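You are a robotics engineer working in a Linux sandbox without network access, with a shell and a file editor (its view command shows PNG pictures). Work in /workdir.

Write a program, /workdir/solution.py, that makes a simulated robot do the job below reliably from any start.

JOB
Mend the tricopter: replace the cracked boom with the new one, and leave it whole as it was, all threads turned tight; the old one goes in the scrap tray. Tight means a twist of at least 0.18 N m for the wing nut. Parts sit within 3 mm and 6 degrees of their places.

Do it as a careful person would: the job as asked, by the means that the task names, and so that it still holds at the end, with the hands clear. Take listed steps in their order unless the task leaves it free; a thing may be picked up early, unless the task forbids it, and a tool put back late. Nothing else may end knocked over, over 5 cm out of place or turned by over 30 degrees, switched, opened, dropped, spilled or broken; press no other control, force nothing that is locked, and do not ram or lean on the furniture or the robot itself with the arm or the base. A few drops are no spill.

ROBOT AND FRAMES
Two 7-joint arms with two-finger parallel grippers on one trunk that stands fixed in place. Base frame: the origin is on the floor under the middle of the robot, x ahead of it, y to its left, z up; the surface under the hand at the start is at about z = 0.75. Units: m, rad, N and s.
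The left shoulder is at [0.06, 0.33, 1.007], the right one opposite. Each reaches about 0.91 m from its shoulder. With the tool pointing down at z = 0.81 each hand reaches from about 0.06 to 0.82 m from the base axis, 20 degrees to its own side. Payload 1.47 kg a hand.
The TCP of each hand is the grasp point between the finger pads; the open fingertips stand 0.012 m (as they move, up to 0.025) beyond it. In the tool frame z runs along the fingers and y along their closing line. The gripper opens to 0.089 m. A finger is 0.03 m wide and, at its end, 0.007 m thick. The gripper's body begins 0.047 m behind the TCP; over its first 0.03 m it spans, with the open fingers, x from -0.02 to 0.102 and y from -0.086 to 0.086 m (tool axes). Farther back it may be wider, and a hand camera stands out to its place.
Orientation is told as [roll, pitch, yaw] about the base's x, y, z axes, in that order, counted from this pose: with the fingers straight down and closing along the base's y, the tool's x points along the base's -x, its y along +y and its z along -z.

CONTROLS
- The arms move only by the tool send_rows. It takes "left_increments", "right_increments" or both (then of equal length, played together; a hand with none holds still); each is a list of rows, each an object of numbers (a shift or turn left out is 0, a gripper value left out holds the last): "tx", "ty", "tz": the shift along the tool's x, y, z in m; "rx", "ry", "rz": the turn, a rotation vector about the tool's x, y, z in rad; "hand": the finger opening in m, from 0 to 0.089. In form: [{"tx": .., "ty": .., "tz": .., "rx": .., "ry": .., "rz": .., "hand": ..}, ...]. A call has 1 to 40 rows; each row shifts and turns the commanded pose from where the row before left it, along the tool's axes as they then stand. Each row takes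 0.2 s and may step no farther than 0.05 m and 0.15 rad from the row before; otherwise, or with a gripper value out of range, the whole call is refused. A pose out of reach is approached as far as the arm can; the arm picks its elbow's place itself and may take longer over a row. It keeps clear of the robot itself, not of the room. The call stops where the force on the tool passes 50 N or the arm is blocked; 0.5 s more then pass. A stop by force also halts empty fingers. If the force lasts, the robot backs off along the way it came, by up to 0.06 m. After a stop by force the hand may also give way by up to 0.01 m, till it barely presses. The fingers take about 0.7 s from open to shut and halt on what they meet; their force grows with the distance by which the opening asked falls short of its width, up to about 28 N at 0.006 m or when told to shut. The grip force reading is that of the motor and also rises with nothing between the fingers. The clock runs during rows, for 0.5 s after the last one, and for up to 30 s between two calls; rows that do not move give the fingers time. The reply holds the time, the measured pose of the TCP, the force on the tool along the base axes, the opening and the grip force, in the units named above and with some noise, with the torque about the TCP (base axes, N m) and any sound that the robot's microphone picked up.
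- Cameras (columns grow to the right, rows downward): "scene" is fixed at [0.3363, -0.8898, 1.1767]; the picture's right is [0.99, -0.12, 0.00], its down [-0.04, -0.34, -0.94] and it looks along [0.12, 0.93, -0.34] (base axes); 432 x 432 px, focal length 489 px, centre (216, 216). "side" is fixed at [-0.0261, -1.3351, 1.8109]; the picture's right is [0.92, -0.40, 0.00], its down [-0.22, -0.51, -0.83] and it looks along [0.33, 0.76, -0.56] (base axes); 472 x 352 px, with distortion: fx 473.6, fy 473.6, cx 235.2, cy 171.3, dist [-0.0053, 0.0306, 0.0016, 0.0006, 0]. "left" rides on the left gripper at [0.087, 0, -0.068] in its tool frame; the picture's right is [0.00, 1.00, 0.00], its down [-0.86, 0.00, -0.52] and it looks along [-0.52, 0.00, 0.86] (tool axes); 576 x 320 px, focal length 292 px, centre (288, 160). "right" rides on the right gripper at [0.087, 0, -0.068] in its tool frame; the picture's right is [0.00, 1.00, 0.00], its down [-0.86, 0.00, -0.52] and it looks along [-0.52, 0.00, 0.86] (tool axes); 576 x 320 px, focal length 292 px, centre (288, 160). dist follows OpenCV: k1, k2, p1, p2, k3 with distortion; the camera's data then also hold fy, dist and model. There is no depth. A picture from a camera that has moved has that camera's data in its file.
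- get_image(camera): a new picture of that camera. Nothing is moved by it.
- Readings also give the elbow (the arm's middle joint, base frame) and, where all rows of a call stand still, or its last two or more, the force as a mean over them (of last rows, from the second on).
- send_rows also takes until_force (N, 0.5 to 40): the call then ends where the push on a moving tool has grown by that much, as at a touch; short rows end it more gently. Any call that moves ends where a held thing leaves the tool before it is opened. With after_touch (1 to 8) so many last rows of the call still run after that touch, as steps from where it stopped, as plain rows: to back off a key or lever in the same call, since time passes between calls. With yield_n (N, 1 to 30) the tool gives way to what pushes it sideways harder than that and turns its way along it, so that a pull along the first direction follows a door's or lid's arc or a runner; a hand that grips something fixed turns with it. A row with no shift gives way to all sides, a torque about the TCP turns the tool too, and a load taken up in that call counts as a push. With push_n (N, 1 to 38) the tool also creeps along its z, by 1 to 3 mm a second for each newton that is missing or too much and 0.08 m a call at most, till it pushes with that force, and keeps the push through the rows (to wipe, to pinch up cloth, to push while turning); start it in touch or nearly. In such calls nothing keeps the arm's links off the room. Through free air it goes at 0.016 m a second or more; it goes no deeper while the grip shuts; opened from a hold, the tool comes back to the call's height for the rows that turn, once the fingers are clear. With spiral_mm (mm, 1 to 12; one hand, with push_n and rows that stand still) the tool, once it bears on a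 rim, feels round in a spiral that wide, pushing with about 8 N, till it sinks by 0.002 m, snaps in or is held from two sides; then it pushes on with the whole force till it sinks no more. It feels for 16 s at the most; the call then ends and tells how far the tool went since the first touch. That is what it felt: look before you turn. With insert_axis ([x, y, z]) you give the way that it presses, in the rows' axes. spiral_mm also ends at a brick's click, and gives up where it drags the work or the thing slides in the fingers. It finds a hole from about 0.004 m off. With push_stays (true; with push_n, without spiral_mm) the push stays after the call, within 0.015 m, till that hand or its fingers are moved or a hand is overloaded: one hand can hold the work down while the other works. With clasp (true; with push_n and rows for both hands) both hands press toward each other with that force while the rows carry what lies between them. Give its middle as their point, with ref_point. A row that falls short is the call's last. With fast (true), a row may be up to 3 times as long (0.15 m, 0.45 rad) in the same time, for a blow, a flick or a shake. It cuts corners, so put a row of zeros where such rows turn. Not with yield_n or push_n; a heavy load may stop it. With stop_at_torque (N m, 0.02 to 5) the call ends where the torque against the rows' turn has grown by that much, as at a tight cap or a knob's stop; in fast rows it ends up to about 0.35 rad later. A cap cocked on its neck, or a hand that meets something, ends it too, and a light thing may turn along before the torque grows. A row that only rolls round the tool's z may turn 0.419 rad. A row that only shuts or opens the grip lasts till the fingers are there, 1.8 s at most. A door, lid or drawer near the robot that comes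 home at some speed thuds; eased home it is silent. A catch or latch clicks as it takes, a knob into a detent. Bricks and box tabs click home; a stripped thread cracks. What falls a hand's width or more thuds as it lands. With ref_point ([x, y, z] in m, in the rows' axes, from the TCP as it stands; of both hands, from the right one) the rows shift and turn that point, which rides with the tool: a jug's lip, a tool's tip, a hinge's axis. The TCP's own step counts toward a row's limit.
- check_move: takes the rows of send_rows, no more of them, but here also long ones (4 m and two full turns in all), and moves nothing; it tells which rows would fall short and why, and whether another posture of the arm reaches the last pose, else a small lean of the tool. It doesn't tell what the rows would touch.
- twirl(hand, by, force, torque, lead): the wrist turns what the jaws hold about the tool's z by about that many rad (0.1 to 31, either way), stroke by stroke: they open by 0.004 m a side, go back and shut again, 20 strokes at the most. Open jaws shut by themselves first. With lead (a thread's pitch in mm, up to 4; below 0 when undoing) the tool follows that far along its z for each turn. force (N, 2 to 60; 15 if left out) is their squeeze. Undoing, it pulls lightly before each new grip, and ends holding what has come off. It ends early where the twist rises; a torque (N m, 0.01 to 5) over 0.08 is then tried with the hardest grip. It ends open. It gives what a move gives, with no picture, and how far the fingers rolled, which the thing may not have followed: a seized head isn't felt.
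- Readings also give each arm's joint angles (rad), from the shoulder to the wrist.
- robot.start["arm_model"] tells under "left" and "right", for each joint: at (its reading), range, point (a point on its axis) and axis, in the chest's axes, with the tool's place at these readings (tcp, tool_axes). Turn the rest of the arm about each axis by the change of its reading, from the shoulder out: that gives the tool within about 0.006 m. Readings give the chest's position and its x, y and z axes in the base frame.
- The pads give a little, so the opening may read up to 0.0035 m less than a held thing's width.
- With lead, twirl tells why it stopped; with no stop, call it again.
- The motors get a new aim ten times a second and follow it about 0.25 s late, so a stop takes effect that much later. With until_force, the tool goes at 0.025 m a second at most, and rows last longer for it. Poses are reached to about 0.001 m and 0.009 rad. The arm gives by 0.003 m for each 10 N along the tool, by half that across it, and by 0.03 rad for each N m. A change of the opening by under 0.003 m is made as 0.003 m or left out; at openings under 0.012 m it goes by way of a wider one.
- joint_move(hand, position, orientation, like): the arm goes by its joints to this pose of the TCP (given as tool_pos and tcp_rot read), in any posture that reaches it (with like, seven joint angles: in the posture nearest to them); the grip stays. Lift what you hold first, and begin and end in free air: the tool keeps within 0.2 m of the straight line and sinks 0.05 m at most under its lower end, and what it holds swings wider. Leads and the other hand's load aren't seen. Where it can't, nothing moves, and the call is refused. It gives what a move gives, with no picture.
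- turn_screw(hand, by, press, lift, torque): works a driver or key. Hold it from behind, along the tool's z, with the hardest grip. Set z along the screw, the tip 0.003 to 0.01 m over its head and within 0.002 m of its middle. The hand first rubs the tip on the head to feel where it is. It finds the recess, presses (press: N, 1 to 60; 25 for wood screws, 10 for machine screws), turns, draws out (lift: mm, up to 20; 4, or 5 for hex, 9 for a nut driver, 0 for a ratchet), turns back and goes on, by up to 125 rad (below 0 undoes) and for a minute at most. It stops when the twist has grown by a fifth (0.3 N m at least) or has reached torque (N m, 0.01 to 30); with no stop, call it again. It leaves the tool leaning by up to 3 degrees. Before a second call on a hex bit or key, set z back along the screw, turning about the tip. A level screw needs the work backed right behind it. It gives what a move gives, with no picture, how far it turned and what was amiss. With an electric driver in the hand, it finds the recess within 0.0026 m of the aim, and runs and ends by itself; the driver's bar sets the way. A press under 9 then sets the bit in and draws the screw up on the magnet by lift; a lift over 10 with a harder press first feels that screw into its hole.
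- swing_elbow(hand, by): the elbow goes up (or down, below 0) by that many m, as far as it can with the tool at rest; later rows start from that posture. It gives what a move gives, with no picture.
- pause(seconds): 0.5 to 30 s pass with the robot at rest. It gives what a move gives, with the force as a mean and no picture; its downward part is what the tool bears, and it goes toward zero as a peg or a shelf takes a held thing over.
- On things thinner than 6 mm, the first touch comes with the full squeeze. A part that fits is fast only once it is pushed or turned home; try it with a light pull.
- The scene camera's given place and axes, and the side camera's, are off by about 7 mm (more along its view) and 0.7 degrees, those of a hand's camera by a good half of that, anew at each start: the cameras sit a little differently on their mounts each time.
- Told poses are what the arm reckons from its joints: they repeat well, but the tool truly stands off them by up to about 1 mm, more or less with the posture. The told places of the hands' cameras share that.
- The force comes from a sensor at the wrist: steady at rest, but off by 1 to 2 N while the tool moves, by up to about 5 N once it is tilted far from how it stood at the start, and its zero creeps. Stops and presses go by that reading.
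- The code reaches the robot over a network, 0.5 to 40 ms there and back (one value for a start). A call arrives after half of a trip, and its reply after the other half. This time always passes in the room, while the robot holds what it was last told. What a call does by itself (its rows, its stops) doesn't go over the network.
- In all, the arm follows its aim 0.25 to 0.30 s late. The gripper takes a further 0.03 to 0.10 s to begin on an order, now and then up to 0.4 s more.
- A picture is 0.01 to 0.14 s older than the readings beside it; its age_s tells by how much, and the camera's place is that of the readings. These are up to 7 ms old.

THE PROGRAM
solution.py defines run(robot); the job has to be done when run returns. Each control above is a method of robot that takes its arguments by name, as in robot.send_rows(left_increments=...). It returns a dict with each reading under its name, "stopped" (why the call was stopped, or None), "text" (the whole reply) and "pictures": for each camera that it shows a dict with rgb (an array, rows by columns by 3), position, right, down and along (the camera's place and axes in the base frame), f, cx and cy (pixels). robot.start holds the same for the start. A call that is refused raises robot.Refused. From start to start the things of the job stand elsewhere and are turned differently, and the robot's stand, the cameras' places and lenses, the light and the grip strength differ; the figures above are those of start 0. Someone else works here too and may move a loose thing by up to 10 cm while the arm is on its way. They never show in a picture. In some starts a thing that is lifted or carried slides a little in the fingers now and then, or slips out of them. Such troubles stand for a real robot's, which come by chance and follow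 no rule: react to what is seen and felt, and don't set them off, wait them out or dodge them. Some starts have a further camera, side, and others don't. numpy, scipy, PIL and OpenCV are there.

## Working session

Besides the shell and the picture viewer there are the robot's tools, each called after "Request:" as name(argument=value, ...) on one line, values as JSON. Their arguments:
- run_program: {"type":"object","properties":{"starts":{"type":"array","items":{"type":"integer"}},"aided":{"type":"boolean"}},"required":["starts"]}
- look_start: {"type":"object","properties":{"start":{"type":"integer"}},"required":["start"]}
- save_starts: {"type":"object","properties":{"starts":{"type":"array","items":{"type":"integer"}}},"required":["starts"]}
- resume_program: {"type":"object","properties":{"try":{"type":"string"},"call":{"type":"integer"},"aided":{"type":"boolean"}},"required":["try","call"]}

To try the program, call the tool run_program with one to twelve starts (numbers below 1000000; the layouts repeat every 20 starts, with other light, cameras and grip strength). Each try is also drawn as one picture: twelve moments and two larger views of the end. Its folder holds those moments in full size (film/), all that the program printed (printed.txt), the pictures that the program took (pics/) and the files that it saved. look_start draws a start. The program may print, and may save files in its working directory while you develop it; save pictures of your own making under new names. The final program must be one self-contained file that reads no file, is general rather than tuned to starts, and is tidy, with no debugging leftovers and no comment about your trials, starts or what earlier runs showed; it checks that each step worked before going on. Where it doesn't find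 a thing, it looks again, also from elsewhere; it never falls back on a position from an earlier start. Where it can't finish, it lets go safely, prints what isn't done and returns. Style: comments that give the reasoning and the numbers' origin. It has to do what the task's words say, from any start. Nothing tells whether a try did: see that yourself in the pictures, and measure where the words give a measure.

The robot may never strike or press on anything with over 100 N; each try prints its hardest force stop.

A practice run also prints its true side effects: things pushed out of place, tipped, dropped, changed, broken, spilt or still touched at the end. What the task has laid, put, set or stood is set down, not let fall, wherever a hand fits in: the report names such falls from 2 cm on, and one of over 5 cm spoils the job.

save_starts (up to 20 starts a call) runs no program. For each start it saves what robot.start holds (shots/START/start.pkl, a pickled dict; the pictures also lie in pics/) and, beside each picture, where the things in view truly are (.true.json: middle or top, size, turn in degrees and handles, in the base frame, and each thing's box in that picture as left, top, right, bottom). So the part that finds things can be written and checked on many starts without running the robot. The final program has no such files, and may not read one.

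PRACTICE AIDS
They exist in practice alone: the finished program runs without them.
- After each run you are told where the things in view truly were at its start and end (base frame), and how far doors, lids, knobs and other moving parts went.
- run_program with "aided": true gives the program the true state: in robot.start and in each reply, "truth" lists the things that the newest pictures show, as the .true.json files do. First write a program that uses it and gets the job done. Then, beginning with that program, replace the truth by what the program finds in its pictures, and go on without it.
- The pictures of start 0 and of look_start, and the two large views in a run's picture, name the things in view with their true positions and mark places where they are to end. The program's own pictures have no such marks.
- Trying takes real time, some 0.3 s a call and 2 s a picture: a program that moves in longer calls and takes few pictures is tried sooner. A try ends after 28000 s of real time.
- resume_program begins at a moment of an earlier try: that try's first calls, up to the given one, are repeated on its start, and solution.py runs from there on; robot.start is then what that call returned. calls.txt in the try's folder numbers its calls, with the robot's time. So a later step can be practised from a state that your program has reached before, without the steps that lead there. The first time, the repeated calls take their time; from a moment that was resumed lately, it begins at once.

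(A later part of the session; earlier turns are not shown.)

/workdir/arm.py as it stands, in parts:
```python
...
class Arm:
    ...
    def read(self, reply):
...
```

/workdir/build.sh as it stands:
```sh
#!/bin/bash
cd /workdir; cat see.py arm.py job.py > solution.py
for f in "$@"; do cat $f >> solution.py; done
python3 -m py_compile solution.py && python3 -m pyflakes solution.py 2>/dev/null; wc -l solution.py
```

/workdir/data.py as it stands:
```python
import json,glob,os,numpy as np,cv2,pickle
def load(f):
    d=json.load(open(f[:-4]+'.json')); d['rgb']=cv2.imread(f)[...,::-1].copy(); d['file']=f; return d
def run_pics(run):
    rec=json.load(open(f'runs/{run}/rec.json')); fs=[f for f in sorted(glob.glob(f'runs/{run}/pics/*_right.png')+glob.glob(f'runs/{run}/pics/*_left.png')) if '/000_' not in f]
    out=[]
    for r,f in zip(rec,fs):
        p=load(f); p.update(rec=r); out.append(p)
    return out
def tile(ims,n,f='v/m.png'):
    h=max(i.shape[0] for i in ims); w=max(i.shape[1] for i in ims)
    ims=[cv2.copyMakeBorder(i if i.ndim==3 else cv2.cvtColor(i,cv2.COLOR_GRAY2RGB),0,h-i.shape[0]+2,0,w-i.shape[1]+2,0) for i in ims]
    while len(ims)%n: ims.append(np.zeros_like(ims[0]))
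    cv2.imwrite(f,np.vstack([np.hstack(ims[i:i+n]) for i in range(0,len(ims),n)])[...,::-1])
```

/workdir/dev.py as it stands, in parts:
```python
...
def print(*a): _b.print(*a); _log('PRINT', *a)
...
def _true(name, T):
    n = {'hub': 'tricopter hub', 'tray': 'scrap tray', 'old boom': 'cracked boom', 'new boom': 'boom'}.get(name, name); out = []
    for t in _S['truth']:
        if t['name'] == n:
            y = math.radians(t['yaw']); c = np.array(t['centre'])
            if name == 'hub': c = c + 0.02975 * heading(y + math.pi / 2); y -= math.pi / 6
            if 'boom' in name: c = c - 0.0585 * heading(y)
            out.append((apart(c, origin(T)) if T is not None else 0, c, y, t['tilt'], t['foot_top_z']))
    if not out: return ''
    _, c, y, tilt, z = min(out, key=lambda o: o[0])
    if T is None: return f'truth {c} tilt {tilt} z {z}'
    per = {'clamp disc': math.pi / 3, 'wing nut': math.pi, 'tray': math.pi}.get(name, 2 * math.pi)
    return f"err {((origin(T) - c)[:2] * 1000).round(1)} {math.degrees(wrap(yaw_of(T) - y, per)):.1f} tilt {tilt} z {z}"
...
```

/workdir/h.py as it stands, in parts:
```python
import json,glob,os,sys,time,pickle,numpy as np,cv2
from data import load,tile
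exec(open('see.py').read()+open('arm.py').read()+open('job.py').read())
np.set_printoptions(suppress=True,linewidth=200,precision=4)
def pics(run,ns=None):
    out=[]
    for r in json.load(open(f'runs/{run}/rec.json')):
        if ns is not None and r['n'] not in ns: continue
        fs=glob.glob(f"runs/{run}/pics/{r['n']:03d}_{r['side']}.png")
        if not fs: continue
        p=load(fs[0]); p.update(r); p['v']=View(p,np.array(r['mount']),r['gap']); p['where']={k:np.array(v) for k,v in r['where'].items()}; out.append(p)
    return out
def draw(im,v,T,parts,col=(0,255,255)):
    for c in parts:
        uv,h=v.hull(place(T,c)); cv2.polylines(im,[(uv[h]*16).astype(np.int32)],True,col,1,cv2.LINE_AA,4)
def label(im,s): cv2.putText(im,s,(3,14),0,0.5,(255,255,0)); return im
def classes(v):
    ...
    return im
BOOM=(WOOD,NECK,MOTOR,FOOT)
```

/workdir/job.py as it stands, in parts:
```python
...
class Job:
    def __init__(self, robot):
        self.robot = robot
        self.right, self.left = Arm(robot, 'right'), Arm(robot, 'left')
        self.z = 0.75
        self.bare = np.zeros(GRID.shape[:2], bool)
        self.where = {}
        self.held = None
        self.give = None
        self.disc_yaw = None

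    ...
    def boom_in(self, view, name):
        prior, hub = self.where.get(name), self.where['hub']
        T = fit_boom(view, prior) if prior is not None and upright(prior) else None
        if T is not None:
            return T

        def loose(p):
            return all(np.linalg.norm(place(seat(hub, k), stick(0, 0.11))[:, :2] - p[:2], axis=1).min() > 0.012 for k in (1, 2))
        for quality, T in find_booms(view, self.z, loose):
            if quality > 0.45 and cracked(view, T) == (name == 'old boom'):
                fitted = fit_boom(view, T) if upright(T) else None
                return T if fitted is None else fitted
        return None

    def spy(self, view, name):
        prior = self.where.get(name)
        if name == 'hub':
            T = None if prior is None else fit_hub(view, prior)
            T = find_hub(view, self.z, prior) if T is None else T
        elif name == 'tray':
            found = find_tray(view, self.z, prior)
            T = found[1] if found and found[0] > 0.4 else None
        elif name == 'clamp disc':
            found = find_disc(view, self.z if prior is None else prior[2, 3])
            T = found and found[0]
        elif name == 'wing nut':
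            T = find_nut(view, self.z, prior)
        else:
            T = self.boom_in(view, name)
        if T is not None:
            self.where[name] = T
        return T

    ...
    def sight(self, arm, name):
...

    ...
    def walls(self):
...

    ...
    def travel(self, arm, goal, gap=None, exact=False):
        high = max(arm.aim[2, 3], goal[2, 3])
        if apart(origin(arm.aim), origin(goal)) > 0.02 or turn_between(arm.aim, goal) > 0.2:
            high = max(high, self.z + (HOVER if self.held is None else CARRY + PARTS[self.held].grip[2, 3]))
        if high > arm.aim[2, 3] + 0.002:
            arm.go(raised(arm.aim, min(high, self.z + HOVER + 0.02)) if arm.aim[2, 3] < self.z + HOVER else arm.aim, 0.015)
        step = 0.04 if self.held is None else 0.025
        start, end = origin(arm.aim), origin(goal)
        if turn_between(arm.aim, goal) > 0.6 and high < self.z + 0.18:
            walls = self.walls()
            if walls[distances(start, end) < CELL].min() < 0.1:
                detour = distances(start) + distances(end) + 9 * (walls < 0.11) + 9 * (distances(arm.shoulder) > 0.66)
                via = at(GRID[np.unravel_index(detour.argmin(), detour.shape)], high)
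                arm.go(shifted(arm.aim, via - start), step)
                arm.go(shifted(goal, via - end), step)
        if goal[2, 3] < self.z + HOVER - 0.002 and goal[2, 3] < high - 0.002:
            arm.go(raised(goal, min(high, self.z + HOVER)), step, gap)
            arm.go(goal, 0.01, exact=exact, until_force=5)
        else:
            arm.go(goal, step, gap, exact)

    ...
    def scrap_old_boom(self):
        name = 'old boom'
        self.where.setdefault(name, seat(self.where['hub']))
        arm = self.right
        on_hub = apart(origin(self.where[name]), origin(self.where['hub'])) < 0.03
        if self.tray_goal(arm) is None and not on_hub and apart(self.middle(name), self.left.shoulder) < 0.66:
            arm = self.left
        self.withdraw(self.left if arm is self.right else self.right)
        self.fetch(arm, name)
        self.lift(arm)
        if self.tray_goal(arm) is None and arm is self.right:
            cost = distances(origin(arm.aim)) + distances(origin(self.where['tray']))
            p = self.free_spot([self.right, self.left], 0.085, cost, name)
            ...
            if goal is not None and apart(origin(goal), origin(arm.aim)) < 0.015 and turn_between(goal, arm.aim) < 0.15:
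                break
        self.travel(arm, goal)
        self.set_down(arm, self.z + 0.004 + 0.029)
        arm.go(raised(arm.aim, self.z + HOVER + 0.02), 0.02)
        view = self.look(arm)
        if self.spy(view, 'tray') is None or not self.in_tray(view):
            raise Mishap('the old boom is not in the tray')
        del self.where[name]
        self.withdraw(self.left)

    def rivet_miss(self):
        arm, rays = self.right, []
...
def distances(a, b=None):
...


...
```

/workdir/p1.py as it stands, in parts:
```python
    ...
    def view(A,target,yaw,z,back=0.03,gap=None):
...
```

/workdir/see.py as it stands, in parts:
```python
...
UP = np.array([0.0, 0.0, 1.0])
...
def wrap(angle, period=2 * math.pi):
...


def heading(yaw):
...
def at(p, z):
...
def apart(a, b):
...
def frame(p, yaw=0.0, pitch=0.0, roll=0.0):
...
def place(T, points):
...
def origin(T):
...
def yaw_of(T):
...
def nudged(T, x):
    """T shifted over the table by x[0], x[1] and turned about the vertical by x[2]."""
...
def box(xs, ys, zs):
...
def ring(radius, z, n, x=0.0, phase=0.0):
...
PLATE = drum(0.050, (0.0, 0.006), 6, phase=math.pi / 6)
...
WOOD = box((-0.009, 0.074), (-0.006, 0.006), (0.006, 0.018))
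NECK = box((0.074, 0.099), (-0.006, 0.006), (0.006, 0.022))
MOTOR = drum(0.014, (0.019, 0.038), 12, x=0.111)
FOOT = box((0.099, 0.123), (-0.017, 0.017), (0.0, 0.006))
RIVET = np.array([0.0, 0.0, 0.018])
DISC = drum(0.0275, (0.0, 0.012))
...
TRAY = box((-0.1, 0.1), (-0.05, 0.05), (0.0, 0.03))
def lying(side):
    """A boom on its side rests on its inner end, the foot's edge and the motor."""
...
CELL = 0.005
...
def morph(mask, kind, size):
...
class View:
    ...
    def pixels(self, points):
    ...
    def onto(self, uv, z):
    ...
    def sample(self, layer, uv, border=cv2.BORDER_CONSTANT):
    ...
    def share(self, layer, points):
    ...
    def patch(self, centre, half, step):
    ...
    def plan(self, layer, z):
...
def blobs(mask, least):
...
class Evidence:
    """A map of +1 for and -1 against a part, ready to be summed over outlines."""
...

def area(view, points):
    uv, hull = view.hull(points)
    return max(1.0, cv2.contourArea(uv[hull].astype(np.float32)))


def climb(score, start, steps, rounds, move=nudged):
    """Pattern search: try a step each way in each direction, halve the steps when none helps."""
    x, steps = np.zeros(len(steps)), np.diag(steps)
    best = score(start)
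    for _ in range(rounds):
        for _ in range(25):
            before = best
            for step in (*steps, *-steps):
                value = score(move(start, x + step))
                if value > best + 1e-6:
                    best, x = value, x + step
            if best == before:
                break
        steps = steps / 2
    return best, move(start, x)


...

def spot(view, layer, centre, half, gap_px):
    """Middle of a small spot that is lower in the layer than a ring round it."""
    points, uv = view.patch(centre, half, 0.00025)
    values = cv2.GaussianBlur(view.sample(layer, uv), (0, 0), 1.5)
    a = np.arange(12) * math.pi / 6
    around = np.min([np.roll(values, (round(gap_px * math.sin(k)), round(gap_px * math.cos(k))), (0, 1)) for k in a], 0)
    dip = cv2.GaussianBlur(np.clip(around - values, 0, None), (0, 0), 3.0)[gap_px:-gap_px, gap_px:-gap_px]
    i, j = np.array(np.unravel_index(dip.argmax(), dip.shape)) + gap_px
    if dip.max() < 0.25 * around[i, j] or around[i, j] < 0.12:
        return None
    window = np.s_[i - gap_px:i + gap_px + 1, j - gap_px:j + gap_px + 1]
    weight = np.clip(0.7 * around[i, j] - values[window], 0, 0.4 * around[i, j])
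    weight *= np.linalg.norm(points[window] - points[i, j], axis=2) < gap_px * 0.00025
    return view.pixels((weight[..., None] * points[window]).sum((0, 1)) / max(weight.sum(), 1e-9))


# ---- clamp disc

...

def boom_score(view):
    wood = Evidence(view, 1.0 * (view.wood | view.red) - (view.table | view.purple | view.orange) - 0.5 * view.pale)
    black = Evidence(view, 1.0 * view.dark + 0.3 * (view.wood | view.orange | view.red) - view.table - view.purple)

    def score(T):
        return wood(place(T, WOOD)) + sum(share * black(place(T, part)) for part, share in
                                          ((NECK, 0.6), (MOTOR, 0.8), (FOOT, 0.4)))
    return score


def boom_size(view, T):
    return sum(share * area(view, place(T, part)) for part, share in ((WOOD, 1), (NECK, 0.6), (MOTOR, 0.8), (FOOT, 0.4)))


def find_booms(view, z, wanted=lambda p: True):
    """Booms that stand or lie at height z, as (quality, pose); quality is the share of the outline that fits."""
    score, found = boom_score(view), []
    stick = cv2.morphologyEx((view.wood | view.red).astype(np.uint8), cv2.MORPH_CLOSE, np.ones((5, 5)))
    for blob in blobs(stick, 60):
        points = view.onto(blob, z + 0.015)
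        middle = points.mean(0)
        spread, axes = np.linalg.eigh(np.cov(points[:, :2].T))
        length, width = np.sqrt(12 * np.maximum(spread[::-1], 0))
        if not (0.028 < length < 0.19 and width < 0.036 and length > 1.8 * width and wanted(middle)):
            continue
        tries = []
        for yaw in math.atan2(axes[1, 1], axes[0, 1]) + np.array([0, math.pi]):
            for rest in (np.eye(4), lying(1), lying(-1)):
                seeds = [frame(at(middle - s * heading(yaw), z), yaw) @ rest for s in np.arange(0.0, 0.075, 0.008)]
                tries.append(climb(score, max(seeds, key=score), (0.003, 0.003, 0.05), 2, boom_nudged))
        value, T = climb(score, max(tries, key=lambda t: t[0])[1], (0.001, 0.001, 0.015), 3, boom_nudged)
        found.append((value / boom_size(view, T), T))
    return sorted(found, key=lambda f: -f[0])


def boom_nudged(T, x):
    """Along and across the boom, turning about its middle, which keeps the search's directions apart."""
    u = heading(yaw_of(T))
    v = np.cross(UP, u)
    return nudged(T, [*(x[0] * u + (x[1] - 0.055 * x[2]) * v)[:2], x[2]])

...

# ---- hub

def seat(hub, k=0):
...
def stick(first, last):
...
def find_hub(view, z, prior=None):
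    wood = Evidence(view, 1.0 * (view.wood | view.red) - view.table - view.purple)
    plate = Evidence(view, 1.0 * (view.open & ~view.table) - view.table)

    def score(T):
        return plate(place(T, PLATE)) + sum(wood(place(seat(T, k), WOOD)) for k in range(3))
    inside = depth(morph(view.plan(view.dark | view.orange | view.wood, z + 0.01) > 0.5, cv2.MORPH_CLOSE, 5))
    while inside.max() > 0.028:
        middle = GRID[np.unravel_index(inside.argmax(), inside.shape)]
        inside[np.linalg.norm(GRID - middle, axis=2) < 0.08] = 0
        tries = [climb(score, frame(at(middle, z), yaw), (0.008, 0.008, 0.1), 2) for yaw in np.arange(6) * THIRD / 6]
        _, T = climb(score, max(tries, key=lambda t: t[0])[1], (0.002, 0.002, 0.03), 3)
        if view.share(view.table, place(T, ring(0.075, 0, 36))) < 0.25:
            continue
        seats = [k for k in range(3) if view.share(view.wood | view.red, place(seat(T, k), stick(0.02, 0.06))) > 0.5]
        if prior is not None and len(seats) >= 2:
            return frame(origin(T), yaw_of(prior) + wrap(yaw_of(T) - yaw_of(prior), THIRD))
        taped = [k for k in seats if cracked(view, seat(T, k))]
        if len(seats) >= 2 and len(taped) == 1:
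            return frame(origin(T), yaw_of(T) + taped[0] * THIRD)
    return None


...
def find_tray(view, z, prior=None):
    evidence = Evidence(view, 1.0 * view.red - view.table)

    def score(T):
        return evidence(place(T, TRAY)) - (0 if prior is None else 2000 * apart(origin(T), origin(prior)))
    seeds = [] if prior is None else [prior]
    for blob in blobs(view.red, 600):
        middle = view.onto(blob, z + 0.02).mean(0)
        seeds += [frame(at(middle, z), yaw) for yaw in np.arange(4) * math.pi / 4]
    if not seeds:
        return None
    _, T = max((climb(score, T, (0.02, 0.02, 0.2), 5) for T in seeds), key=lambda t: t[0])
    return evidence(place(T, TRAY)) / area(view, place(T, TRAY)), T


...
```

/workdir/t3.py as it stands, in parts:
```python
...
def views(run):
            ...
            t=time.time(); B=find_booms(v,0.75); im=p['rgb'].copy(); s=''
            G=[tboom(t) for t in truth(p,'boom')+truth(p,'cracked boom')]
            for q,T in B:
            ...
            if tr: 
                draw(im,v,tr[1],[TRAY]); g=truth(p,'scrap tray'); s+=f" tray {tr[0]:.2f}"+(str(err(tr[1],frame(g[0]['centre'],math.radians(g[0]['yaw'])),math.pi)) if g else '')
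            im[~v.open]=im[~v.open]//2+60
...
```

```bash
cd /workdir && python3 - <<'E'
s=open('see.py').read()
i=s.index("def spot("); j=s.index("# ---- clamp disc")
s=s[:i]+'''def snugness(view, T, parts, margin=0.008):
    """Overlap of a part's outline with what is not table near it, and the share of the outline in sight."""
    mask, whole = np.zeros(view.table.shape, np.uint8), np.zeros((1200, 1600), np.uint8)
    for part in parts:
        uv, hull = view.hull(place(T, part))
        corners = np.round(np.clip(uv[hull], -2000, 2000)).astype(np.int32)
        cv2.fillConvexPoly(mask, corners, 1)
        cv2.fillConvexPoly(whole, corners + (500, 400), 1)
    near = morph(mask, cv2.MORPH_DILATE, 2 * round(margin * view.f / np.linalg.norm(view.eye - origin(T))) + 1)
    mask, thing = (mask > 0) & view.open, ~view.table & view.open & near
    return (mask & thing).sum() / max(1, (mask | thing).sum()), mask.sum() / max(1, whole.sum())


'''+s[j:]
i=s.index("def boom_score("); j=s.index("# ---- hub")
s=s[:i]+'''def boom_score(view):
    wood = Evidence(view, 1.0 * (view.wood | view.red) + 0.6 * view.pale - (view.table | view.purple | view.orange) - 0.4 * view.dark)
    black = Evidence(view, 0.4 * view.open + 0.5 * view.dark - 1.4 * (view.table | view.purple))

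    def score(T):
        return wood(place(T, WOOD)) + sum(share * black(place(T, part)) for part, share in
                                          ((NECK, 0.6), (MOTOR, 0.8), (FOOT, 0.4)))
    return score


def boom_nudged(T, x):
    """Along and across the boom, turning about its middle, which keeps the search's directions apart."""
    u = heading(yaw_of(T))
    v = np.cross(UP, u)
    return nudged(T, [*(x[0] * u + (x[1] - 0.055 * x[2]) * v)[:2], x[2]])


def find_booms(view, z, wanted=lambda p: True):
    """Booms that stand or lie at height z, as (snugness, pose), the best first."""
    score, found = boom_score(view), []
    sticks = blobs(morph(view.wood | view.red, cv2.MORPH_CLOSE, 5), 60) + blobs(morph(view.open & ~view.table, cv2.MORPH_OPEN, 3), 200)
    for blob in sticks:
        points = view.onto(blob, z + 0.015)
        middle = points.mean(0)
        spread, axes = np.linalg.eigh(np.cov(points[:, :2].T))
        length, width = np.sqrt(12 * np.maximum(spread[::-1], 0))
        if not (0.028 < length < 0.21 and width < 0.07 and length > 1.8 * width and wanted(middle)) or \\
                view.share(view.table, at(middle, z) + ring(0.05, 0, 24)) < 0.2:
            continue
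        tries = []
        for yaw in math.atan2(axes[1, 1], axes[0, 1]) + np.array([0, math.pi]):
            for rest in (np.eye(4), lying(1), lying(-1)):
                seeds = [frame(at(middle - s * heading(yaw), z), yaw) @ rest for s in np.arange(0.0, 0.1, 0.008)]
                _, T = climb(score, max(seeds, key=score), (0.004, 0.004, 0.06), 4, boom_nudged)
                snug, shown = snugness(view, T, BOOM)
                tries.append((snug * (shown > 0.75), T))
        found.append(max(tries, key=lambda t: t[0]))
    return sorted(found, key=lambda f: -f[0])


def upright(T):
    return T[2, 2] > 0.9


def find_rivet(view, T, half=0.006):
    """Pixel of the rivet: a spot 4 mm wide that differs from the even, wooden ring round it."""
    step = 0.00025
    points, uv = view.patch(place(T, RIVET), half + 0.004, step)
    colour = np.stack([view.sample(view.norm[..., c], uv) for c in range(3)], -1)
    r = np.hypot(*np.meshgrid(*[np.arange(-16, 17) * step] * 2))

    def mean(layer, kernel):
        return cv2.filter2D(layer, -1, np.float32(kernel / kernel.sum()))
    rim, core = abs(r - 0.0035) < 0.0004, r < 0.0018
    around = mean(colour, rim)
    uneven = np.sqrt(np.abs(mean(colour ** 2, rim) - around ** 2).sum(2))
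    differs = np.sqrt(np.abs(mean(colour ** 2, core) - 2 * around * mean(colour, core) + around ** 2).sum(2))
    wooden = mean(view.sample(view.wood | (view.pale & (view.norm[..., 0] > 0.85)), uv), rim) > 0.8
    score = ((differs - 2 * uneven) * wooden / (around[..., 0] + 0.1))[16:-16, 16:-16]
    if score.max() < 0.08:
        return None
    i, j = np.array(np.unravel_index(score.argmax(), score.shape)) + 16
    window = np.s_[i - 16:i + 17, j - 16:j + 17]
    weight = np.clip(np.linalg.norm(colour[window] - around[i, j], axis=2) / differs[i, j] - 0.25, 0, 0.4) * (r < 0.0032)
    return view.pixels((weight[..., None] * points[window]).sum((0, 1)) / weight.sum())


def fit_boom(view, T):
    """An upright boom near T: its line by its outline, its place along that line by the rivet."""
    _, T = climb(boom_score(view), T, (0.002, 0.002, 0.03), 4, boom_nudged)
    uv = find_rivet(view, T, 0.008)
    if uv is None:
        return None
    rivet, motor = view.onto(uv, T[2, 3] + RIVET[2]), place(T, (0.09, 0, 0))
    return frame(at(rivet, T[2, 3]), math.atan2(motor[1] - rivet[1], motor[0] - rivet[0]))


'''+s[j:]
s=s.replace("RIVET = np.array","BOOM = (WOOD, NECK, MOTOR, FOOT)\nRIVET = np.array")
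s=s.replace("    wood = Evidence(view, 1.0 * (view.wood | view.red) - view.table - view.purple)\n    plate","    timber = view.wood | view.red | view.pale\n    wood = Evidence(view, 1.0 * timber - 0.4 * view.pale - view.table - view.purple)\n    plate")
s=s.replace("view.plan(view.dark | view.orange | view.wood, z + 0.01)","view.plan(view.open & ~(view.table | view.red | view.purple), z + 0.01)")
s=s.replace('''        tries = [climb(score, frame(at(middle, z), yaw)''','''        if view.share(view.table, at(middle, z) + ring(0.085, 0, 36)) < 0.25:
            continue
        tries = [climb(score, frame(at(middle, z), yaw)''')
s=s.replace('''        if view.share(view.table, place(T, ring(0.075, 0, 36))) < 0.25:
            continue
''','''        if snugness(view, T, [PLATE] + [place(seat(np.eye(4), k), WOOD) for k in range(3)])[0] < 0.55:
            continue
''')
s=s.replace("view.share(view.wood | view.red, place(seat(T, k), stick(0.02, 0.06)))","view.share(timber, place(seat(T, k), stick(0.03, 0.07)))")
s=s.replace('''    return evidence(place(T, TRAY)) / area(view, place(T, TRAY)), T''','''    snug, shown = snugness(view, T, [TRAY], 0.015)
    return T if snug > 0.78 and shown > 0.25 and view.share(view.red, place(T, box(np.linspace(-0.09, 0.09, 9), (-0.03, 0, 0.03), (0.02,)))) > 0.15 else None''')
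i=s.index("def area("); j=s.index("def climb("); s=s[:i]+s[j:]
open('see.py','w').write(s)
s=open('h.py').read()
s=s.replace("""    for r in json.load(open(f'runs/{run}/rec.json')):
        if ns is not None and r['n'] not in ns: continue
        fs=glob.glob(f"runs/{run}/pics/{r['n']:03d}_{r['side']}.png")
        if not fs: continue
        p=load(fs[0]);""","""    fs=[f for f in sorted(glob.glob(f'runs/{run}/pics/*_right.png')+glob.glob(f'runs/{run}/pics/*_left.png')) if '/000_' not in f]
    rec=json.load(open(f'runs/{run}/rec.json'))
    for r,f in zip(rec,fs[len(fs)-len(rec):]):
        if ns is not None and r['n'] not in ns: continue
        p=load(f);""").replace("BOOM=(WOOD,NECK,MOTOR,FOOT)\n","""def tpose(t):
    y=math.radians(t['yaw']); c=np.array(t['centre']); n=t['name']
    if n=='tricopter hub': return frame(at(c+0.02975*heading(y+math.pi/2),0.75),y-math.pi/6)
    if 'boom' in n: return frame(at(c-0.0585*heading(y),0.75),y)
    return frame(at(c,t['foot_top_z'][0]),y)
def truths(p,*names): return [t for t in p['truth'] if t['name'] in names]
def err(T,G,per=2*math.pi): d=G[:3,:3].T@(origin(T)-origin(G))*1000; return np.array([d[0],d[1],math.degrees(wrap(yaw_of(T)-yaw_of(G),per))]).round(1)
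def startpics():
    for i in range(20):
        S=pickle.load(open(f'shots/{i}/start.pkl','rb'))
        tr=json.load(open(glob.glob(f'shots/{i}/pics/*scene.true.json')[0])); tr=tr if isinstance(tr,list) else tr['things']
        for side in('right','left'):
            p=dict(S['pictures'][side]); p.update(v=View(p,np.zeros(6),0.089),truth=tr,n=i,side=side,tag='start'); yield p
""")
open('h.py','w').write(s)
E
cat > t10.py <<'E'
exec(open('/workdir/h.py').read())
import t3
def old():
    for run in t3.RUNS:
        for p in t3.views(run):
            if p['tag'] in('survey','boom','slot','left'):
                p['truth']=p['rec']['truth']; p['side']=p['rec']['side']; m=np.r_[p['v'].told[1].T@(p['v'].eye-p['v'].told[0]),Rotation.from_matrix(p['v'].told[1].T@p['v'].axes).as_rotvec()]; p['v']=View(p,m,p['rec']['gap']); yield p
for name,P in (('start',startpics()),('017',pics('017_start0')),('old',old())):
    print('\n==',name); tt=[]
    for p in P:
        v=p['v']; H=truths(p,'tricopter hub'); hub=tpose(H[0]) if H else frame((9,9,0))
        G=[(tpose(t),t) for t in truths(p,'boom','cracked boom') if apart(origin(tpose(t)),origin(hub))>0.03]
        t0=time.time(); B=find_booms(v,0.75,lambda q:apart(q,origin(hub))>0.11); tt.append(time.time()-t0); s=''
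        for g,t in G:
            m=[(q,T) for q,T in B if apart(place(T,(0.058,0,0)),t['centre'])<0.03]
            shown=snugness(v,g,BOOM)[1]
            if m and m[0][0]>0:
                q,T=m[0]; F=fit_boom(v,T) if upright(T) else None
                s+=f" {q:.2f}{'' if upright(T) else 'L'}{err(T if F is None else F,g)}{'' if F is None else 'r'}"
            elif shown>0.8: s+=' MISS'
        s+=''.join(f' F{q:.2f}' for q,T in B if q>0.55 and not any(apart(place(T,(0.058,0,0)),t['centre'])<0.03 for g,t in G))
        if s: print(p['n'],s.replace('  ',' ').replace('[ ','['),end=' |')
    print('time',np.max(tt))
for p in startpics():
    if p['side']=='right': T=find_hub(p['v'],0.75); print(None if T is None else np.abs(err(T,tpose(truths(p,'tricopter hub')[0]))).max(),end=' ')
    T=find_tray(p['v'],0.75); print('t',None if T is None else np.abs(err(T,tpose(truths(p,'scrap tray')[0]),math.pi)).max(),end=' | ')
E
python3 t10.py
```

```text
== start
0  0.90[5.3 0.9 1. ] F0.59 |0  F0.56 |1  0.87[4.8 -1.3 0.1]r F0.72 F0.66 |1  0.87[-0.2 2.1 0. ]r F0.83 |2  0.89[-0.4 -0.7 -0.2]r F0.67 |2  0.80[-7.3 -4.6 0.7] F0.70 |3  0.90[-5.2 2.8 0.7]r |3  0.80[1.  2.5 -0.2] F0.69 |4  0.85[3.9 8.6 -0.6] F0.67 F0.61 F0.60 |4  0.77[13.5 -6.3 0.1] |5  0.88L[-2.5 -12.1 -4.2] F0.61 F0.60 |5  F0.70 |6  0.89[1.5 -0.8 1. ]r F0.66 F0.66 |7  F0.67 |7  F0.68 F0.66 |8  0.86[5.2 -4.9 0.8]r |9  0.87[-7.1 -2.3 0. ]r |9  0.90[1.6 -2.3 -0. ]r |10  0.87[5.7 -2.9 0.5]r F0.60 |10  F0.73 |11  0.90[-2.4 5.2 1.2] F0.71 F0.69 |11  F0.63 |12  0.75L[3.6 9.9 0.8] |12  F0.68 F0.63 |13  F0.68 F0.68 F0.67 F0.62 |14  0.83[5.1 -1.4 -0.6]r F0.64 |14  F0.79 |15  F0.78 F0.78 |15  0.81[-0.1 -5.8 -0.7]r F0.57 |16  0.88[-1.6 2.1 -1.7] |16  F0.80 |17  0.75[4.6 -1.3 -0.5] |17  0.64L[116. -16.7 174.2] |18  0.88[7.6 -1.1 -1.6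]r |19  0.83[-0.3 -8.6 1.2] F0.66 |time 0.4936525821685791

== 017
15  F0.73 |24  F0.73 |30  0.86[-0.8 -1.7 2.5] F0.57 |33  0.91L[-2.5 5.3 6.2] F0.76 |36  F0.56 |39  0.90[0.1 -0.6 0.3] |42  0.85[2.3 -1.1 1.7]r |158  0.73[-0.1 0.6 0. ]r F0.73 |164  0.74[-1.8 2.3 -0.3]r F0.73 |168  0.81L[-0.8 13.8 0.9] |176  MISS |182  MISS F0.63 |197  F0.69 |200  0.88[2.6 -0.4 1.8]r |204  0.91[-1.1 -0.  1.1] F0.60 |207  0.90L[-1.8 5.5 5.7] MISS F0.69 |210  F0.56 |213  0.90[1.4 -1.3 0.7] |time 0.474287748336792

== old
006  0.87[1. -1.2 -0.1]r F0.79 |008  0.69L[117.1  -3. -169.7] |163  0.60L[115.4  -0.5 -168.3] F0.55 |181  0.81[-0.4 -0.4 0. ]r |187  0.80[-0.7 -2.4 0.5]r |189  0.77[-0.7 -2.  0.4]r F0.68 |206  MISS |215  0.89[-0.1 -0.3 -0.2]r |218  0.90[-0. -0.5 -0.1]r |243  F0.57 |004  0.88[-0.2 1.4 -0.5]r F0.70 |007  0.87[0.6 1.3 -0.8]r F0.60 |097  F0.73 |100  0.72[12.7 46.8 -26. ] F0.71 |122  0.73[0.1 0.7 0.3]r |002  F0.78 F0.78 |004  0.88[-1.  4.7 -0. ]r F0.78 F0.66 |007  0.89[0.1 4.2 -1.1]r |100  F0.67 |117  0.88[-0.1 0.5 0. ]r |123  0.87[-0.5 -2.9 -0.3]r |126  0.88[-0.5 -2.6 -0.2]r |144  MISS |150  F0.69 |153  0.89[1.1 0.7 -0. ]r |157  0.90[0.4 0.8 0.1]r |180  F0.69 |182  F0.72 |203  F0.73 |002  F0.66 |004  0.89[0.1 -3.5 2.2] F0.74 |004  F0.69 |007  0.89[0.7 -0.5 -0.1]r |106  F0.77 |123  0.75[0.1 -0.1 -0.2]r F0.71 |129  0.75[0.9 -1.5 0.1]r F0.72 |131  0.75[0.9 -1.5 0.2]r F0.69 |time 0.5067882537841797
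3.5 t 3.2 | t 4.9 | 3.2 t 4.1 | t 6.5 | 4.8 t 11.5 | t 9.7 | 5.9 t 7.9 | t 2.0 | 3.3 t None | t 4.5 | 7.6 t 7.7 | t 3.3 | 3.4 t None | t 1.3 | 3.9 t 6.6 | t 3.1 | 5.8 t 9.7 | t 7.4 | 11.3 t 15.5 | t 4.1 | 6.9 t 10.3 | t 2.9 | None t 11.5 | t 4.3 | 0.6 t 7.1 | t 5.5 | 3.6 t 8.9 | t 3.7 | 4.5 t 8.6 | t 1.5 | 2.3 t None | t 6.9 | 3.3 t 3.1 | t 5.2 | 3.0 t 0.8 | t 1.9 | 9.8 t 11.0 | t 7.7 | 5.9 t 13.7 | t 2.4 | 
```

```bash
cd /workdir && python3 - <<'E'
s=open('see.py').read()
i=s.index("def snugness("); j=s.index("# ---- clamp disc")
s=s[:i]+'''def outline(view, T, parts, border=0):
    mask = np.zeros(np.add(view.table.shape, 2 * border), np.uint8)
    for part in parts:
        uv, hull = view.hull(place(T, part))
        cv2.fillConvexPoly(mask, np.round(np.clip(uv[hull], -2000, 2000) + border).astype(np.int32), 1)
    return mask > 0


def filled(view, layer, T, parts):
    mask = outline(view, T, parts) & view.open
    return (layer & mask).sum() / max(1, mask.sum())


def shown(view, T, parts):
    return (outline(view, T, parts) & view.open).sum() / max(1, outline(view, T, parts, 300).sum())


def snugness(view, T, parts, margin=0.008):
    """Overlap of a part's outline with what is not table near it."""
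    mask = outline(view, T, parts)
    near = morph(mask, cv2.MORPH_DILATE, 2 * round(margin * view.f / np.linalg.norm(view.eye - origin(T))) + 1)
    mask, thing = mask & view.open, ~view.table & view.open & near
    return (mask & thing).sum() / max(1, (mask | thing).sum())


'''+s[j:]
s=s.replace('''                snug, shown = snugness(view, T, BOOM)
                tries.append((snug * (shown > 0.75), T))
''','''                tries.append((boom_quality(view, T), T))
''')
s=s.replace('''def find_booms(''','''def boom_quality(view, T):
    if shown(view, T, BOOM) < 0.8 or filled(view, view.wood, T, [WOOD]) < 0.15 or filled(view, view.red, T, BOOM) > 0.15:
        return 0.0
    colours = filled(view, view.wood | view.pale | view.red, T, [WOOD]) + filled(view, view.dark, T, [NECK, MOTOR, FOOT])
    return snugness(view, T, BOOM) * min(1.0, 0.4 + 0.5 * colours) - 0.04 * (not upright(T))


def find_booms(''')
s=s.replace("for k in range(3)])[0] < 0.55","for k in range(3)]) < 0.55")
s=s.replace('''    snug, shown = snugness(view, T, [TRAY], 0.015)
    return T if snug > 0.78 and shown > 0.25 and view.share(view.red, place(T, box(np.linspace(-0.09, 0.09, 9), (-0.03, 0, 0.03), (0.02,)))) > 0.15 else None''','''    fits = snugness(view, T, [TRAY], 0.015) > 0.75 and filled(view, view.red, T, [TRAY]) > 0.5
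    return T if fits and shown(view, T, [TRAY]) > (0.5 if prior is None else 0.2) else None''')
open('see.py','w').write(s)
s=open('t10.py').read().replace("shown=snugness(v,g,BOOM)[1]","sh=shown(v,g,BOOM)").replace("elif shown>0.8","elif sh>0.85").replace("if s: print(","if 'L' in s or 'F' in s or 'M' in s or ' 0.6' in s: print(")
open('t10.py','w').write(s)
E
python3 t10.py
```

```text
== start
1  0.82[4.8 -1.3 0.1]r F0.57 |1  0.86[-0.2 2.1 0. ]r F0.67 |10  0.83[5.7 -2.9 0.6]r |12  0.67L[8.3 7.4 3.9] |13  F0.57 F0.55 |17  0.50L[116. -16.7 174.2] |19  0.80[-0.3 -8.6 1.2] F0.59 |time 0.5137252807617188

== 017
33  0.89[0.2 -1.9 2.2]r F0.63 |158  0.73[-0.1 0.6 0. ]r |176  MISS |182  MISS F0.56 |207  0.86L[-1.8 5.5 5.7] MISS F0.59 |time 0.5155436992645264

== old
008  0.53L[114.1  14.5 -177.5] |206  MISS |007  0.87[0.6 1.3 -0.8]r |144  MISS |time 0.49673008918762207
3.5 t 3.2 | t 4.9 | 3.2 t None | t 6.5 | 4.8 t 11.5 | t 9.7 | 5.9 t 7.9 | t 2.0 | 3.3 t None | t 4.5 | 7.6 t 7.7 | t 3.3 | 3.4 t None | t 1.3 | 3.9 t None | t 3.1 | 5.8 t 9.7 | t 7.4 | 11.3 t 15.5 | t 4.1 | 6.9 t None | t 2.9 | None t None | t 4.3 | 0.6 t None | t 5.5 | 3.6 t 8.9 | t 3.7 | 4.5 t 8.6 | t 1.5 | 2.3 t None | t 6.9 | 3.3 t None | t 5.2 | 3.0 t 0.8 | t 1.9 | 9.8 t 11.0 | t 7.7 | 5.9 t 13.7 | t 2.4 | 
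```

```bash
cd /workdir && python3 - <<'E'
s=open('job.py').read()
s=s.replace('''            return all(np.linalg.norm(place(seat(hub, k), stick(0, 0.11))[:, :2] - p[:2], axis=1).min() > 0.012 for k in (1, 2))
''','''            sticks = np.vstack([place(seat(hub, k), stick(0, 0.11)) for k in self.seats])
            return np.linalg.norm(sticks[:, :2] - p[:2], axis=1).min() > 0.012 and self.near_a_hand(p)
''')
s=s.replace("if quality > 0.45 and cracked","if quality > 0.68 and cracked")
s=s.replace('''            found = find_tray(view, self.z, prior)
            T = found[1] if found and found[0] > 0.4 else None
''','''            T = find_tray(view, self.z, prior)
''')
s=s.replace('''        if T is not None:
            self.where[name] = T
        return T
''','''        if T is None or not self.near_a_hand(origin(T)):
            return None
        self.where[name] = T
        return T

    def near_a_hand(self, p):
        return p[0] > 0.2 and abs(p[1]) < 0.65 and min(apart(p, arm.shoulder) for arm in (self.right, self.left)) < 0.8
''')
s=s.replace("        self.held = None\n        self.give","        self.seats = {0, 1, 2}\n        self.held = None\n        self.give")
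s=s.replace("        self.where.setdefault(name, seat(self.where['hub']))\n","        self.where.setdefault(name, seat(self.where['hub']))\n        self.seats.discard(0)\n")
s=s.replace('''                del self.where[name]
                return
            self.travel(arm, grip''','''                del self.where[name]
                self.seats.add(0)
                return
            self.travel(arm, grip''')
s=s.replace("            if walls[distances(start, end) < CELL].min() < 0.1:","            if walls[distances(start, end) < CELL].min(initial=1) < 0.1:")
open('job.py','w').write(s)
E
./build.sh dev.py
```

```text
1438 solution.py
```

Request:
run_program(starts=[0,2], aided=true)

```text
start 0: the program ran to its end; ended at 292 s after 202 calls; force stops 0; side effects: none; picture: runs/018_start0/film.png
truly, at the start (base frame, m): tricopter hub middle [0.412, -0.032, 0.769], turned -110.0 degrees; boom middle [0.51, -0.319, 0.774], turned 38.0 degrees; boom middle [0.515, -0.068, 0.774], turned -20.0 degrees; boom middle [0.425, 0.036, 0.774], turned 100.0 degrees; clamp disc middle [0.44, -0.042, 0.774], turned -110.0 degrees; wing nut middle [0.44, -0.042, 0.791], turned -110.0 degrees; cracked boom middle [0.379, -0.093, 0.774], turned -140.0 degrees; tri scrap top [0.623, 0.141, 0.754], turned 94.0 degrees; scrap tray middle [0.623, 0.141, 0.765], turned 94.0 degrees; leaflet middle [0.85, 0.128, 0.883], turned -81.0 degrees
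truly, at the end (base frame, m): tricopter hub middle [0.412, -0.033, 0.769], turned -108.0 degrees; boom middle [0.51, -0.319, 0.774], turned 38.0 degrees; boom middle [0.515, -0.068, 0.774], turned -20.0 degrees; boom middle [0.425, 0.036, 0.774], turned 101.0 degrees; clamp disc middle [0.305, 0.12, 0.756], turned -89.0 degrees; wing nut middle [0.607, -0.184, 0.761], turned -165.0 degrees; cracked boom middle [0.669, -0.099, 0.774], turned -140.0 degrees; tri scrap top [0.623, 0.141, 0.754], turned 94.0 degrees; receiver card middle [0.552, -0.585, 0.775], turned 180.0 degrees; receiver card middle [0.552, -0.623, 0.775], turned 180.0 degrees; receiver card middle [0.552, -0.661, 0.775], turned 180.0 degrees; card holder middle [0.552, -0.665, 0.757], turned -90.0 degrees; timer cover middle [0.649, -0.645, 0.769], turned -87.0 degrees
Trying again: there is no free place on the table
Trying again: there is no free place on the table
Trying again: there is no free place on the table
Trying again: there is no free place on the table
Trying again: there is no free place on the table
Not done: lay the cracked boom in the scrap tray; fit the new boom; put the clamp disc back; screw the wing nut tight; check the tricopter

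start 2: the program ran to its end; ended at 1205 s after 772 calls; force stops 0; side effects: none; picture: runs/018_start2/film.png
truly, at the start (base frame, m): tricopter hub middle [0.476, -0.065, 0.769], turned -107.0 degrees; boom middle [0.585, -0.264, 0.774], turned 135.0 degrees; boom middle [0.58, -0.097, 0.774], turned -17.0 degrees; boom middle [0.486, 0.004, 0.774], turned 103.0 degrees; clamp disc middle [0.504, -0.074, 0.774], turned -107.0 degrees; wing nut middle [0.504, -0.074, 0.791], turned -107.0 degrees; cracked boom middle [0.446, -0.128, 0.774], turned -137.0 degrees; tri scrap top [0.609, 0.187, 0.754], turned -100.0 degrees; scrap tray middle [0.609, 0.187, 0.765], turned -100.0 degrees
truly, at the end (base frame, m): tricopter hub middle [0.481, -0.068, 0.769], turned -106.0 degrees; boom middle [0.456, -0.126, 0.777], turned -137.0 degrees; boom middle [0.585, -0.097, 0.774], turned -14.0 degrees; boom middle [0.49, 0.001, 0.774], turned 103.0 degrees; clamp disc middle [0.59, -0.289, 0.756], turned -107.0 degrees; wing nut middle [0.375, 0.1, 0.761], turned -126.0 degrees; cracked boom middle [0.61, 0.177, 0.778], turned 79.0 degrees; tri scrap top [0.61, 0.187, 0.754], turned -100.0 degrees
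Trying again: the hand was stopped: stopped in row 5 (left hand): the arm was blocked; the commanded pose is now the measured one
Trying again: the new boom is not in its seat
Trying again: the clamp disc does not go over the stud
Trying again: the clamp disc does not go over the stud
Trying again: the clamp disc does not go over the stud
Trying again: the clamp disc does not go over the stud
Trying again: the clamp disc does not go over the stud
Not done: put the clamp disc back; screw the wing nut tight; check the tricopter
```

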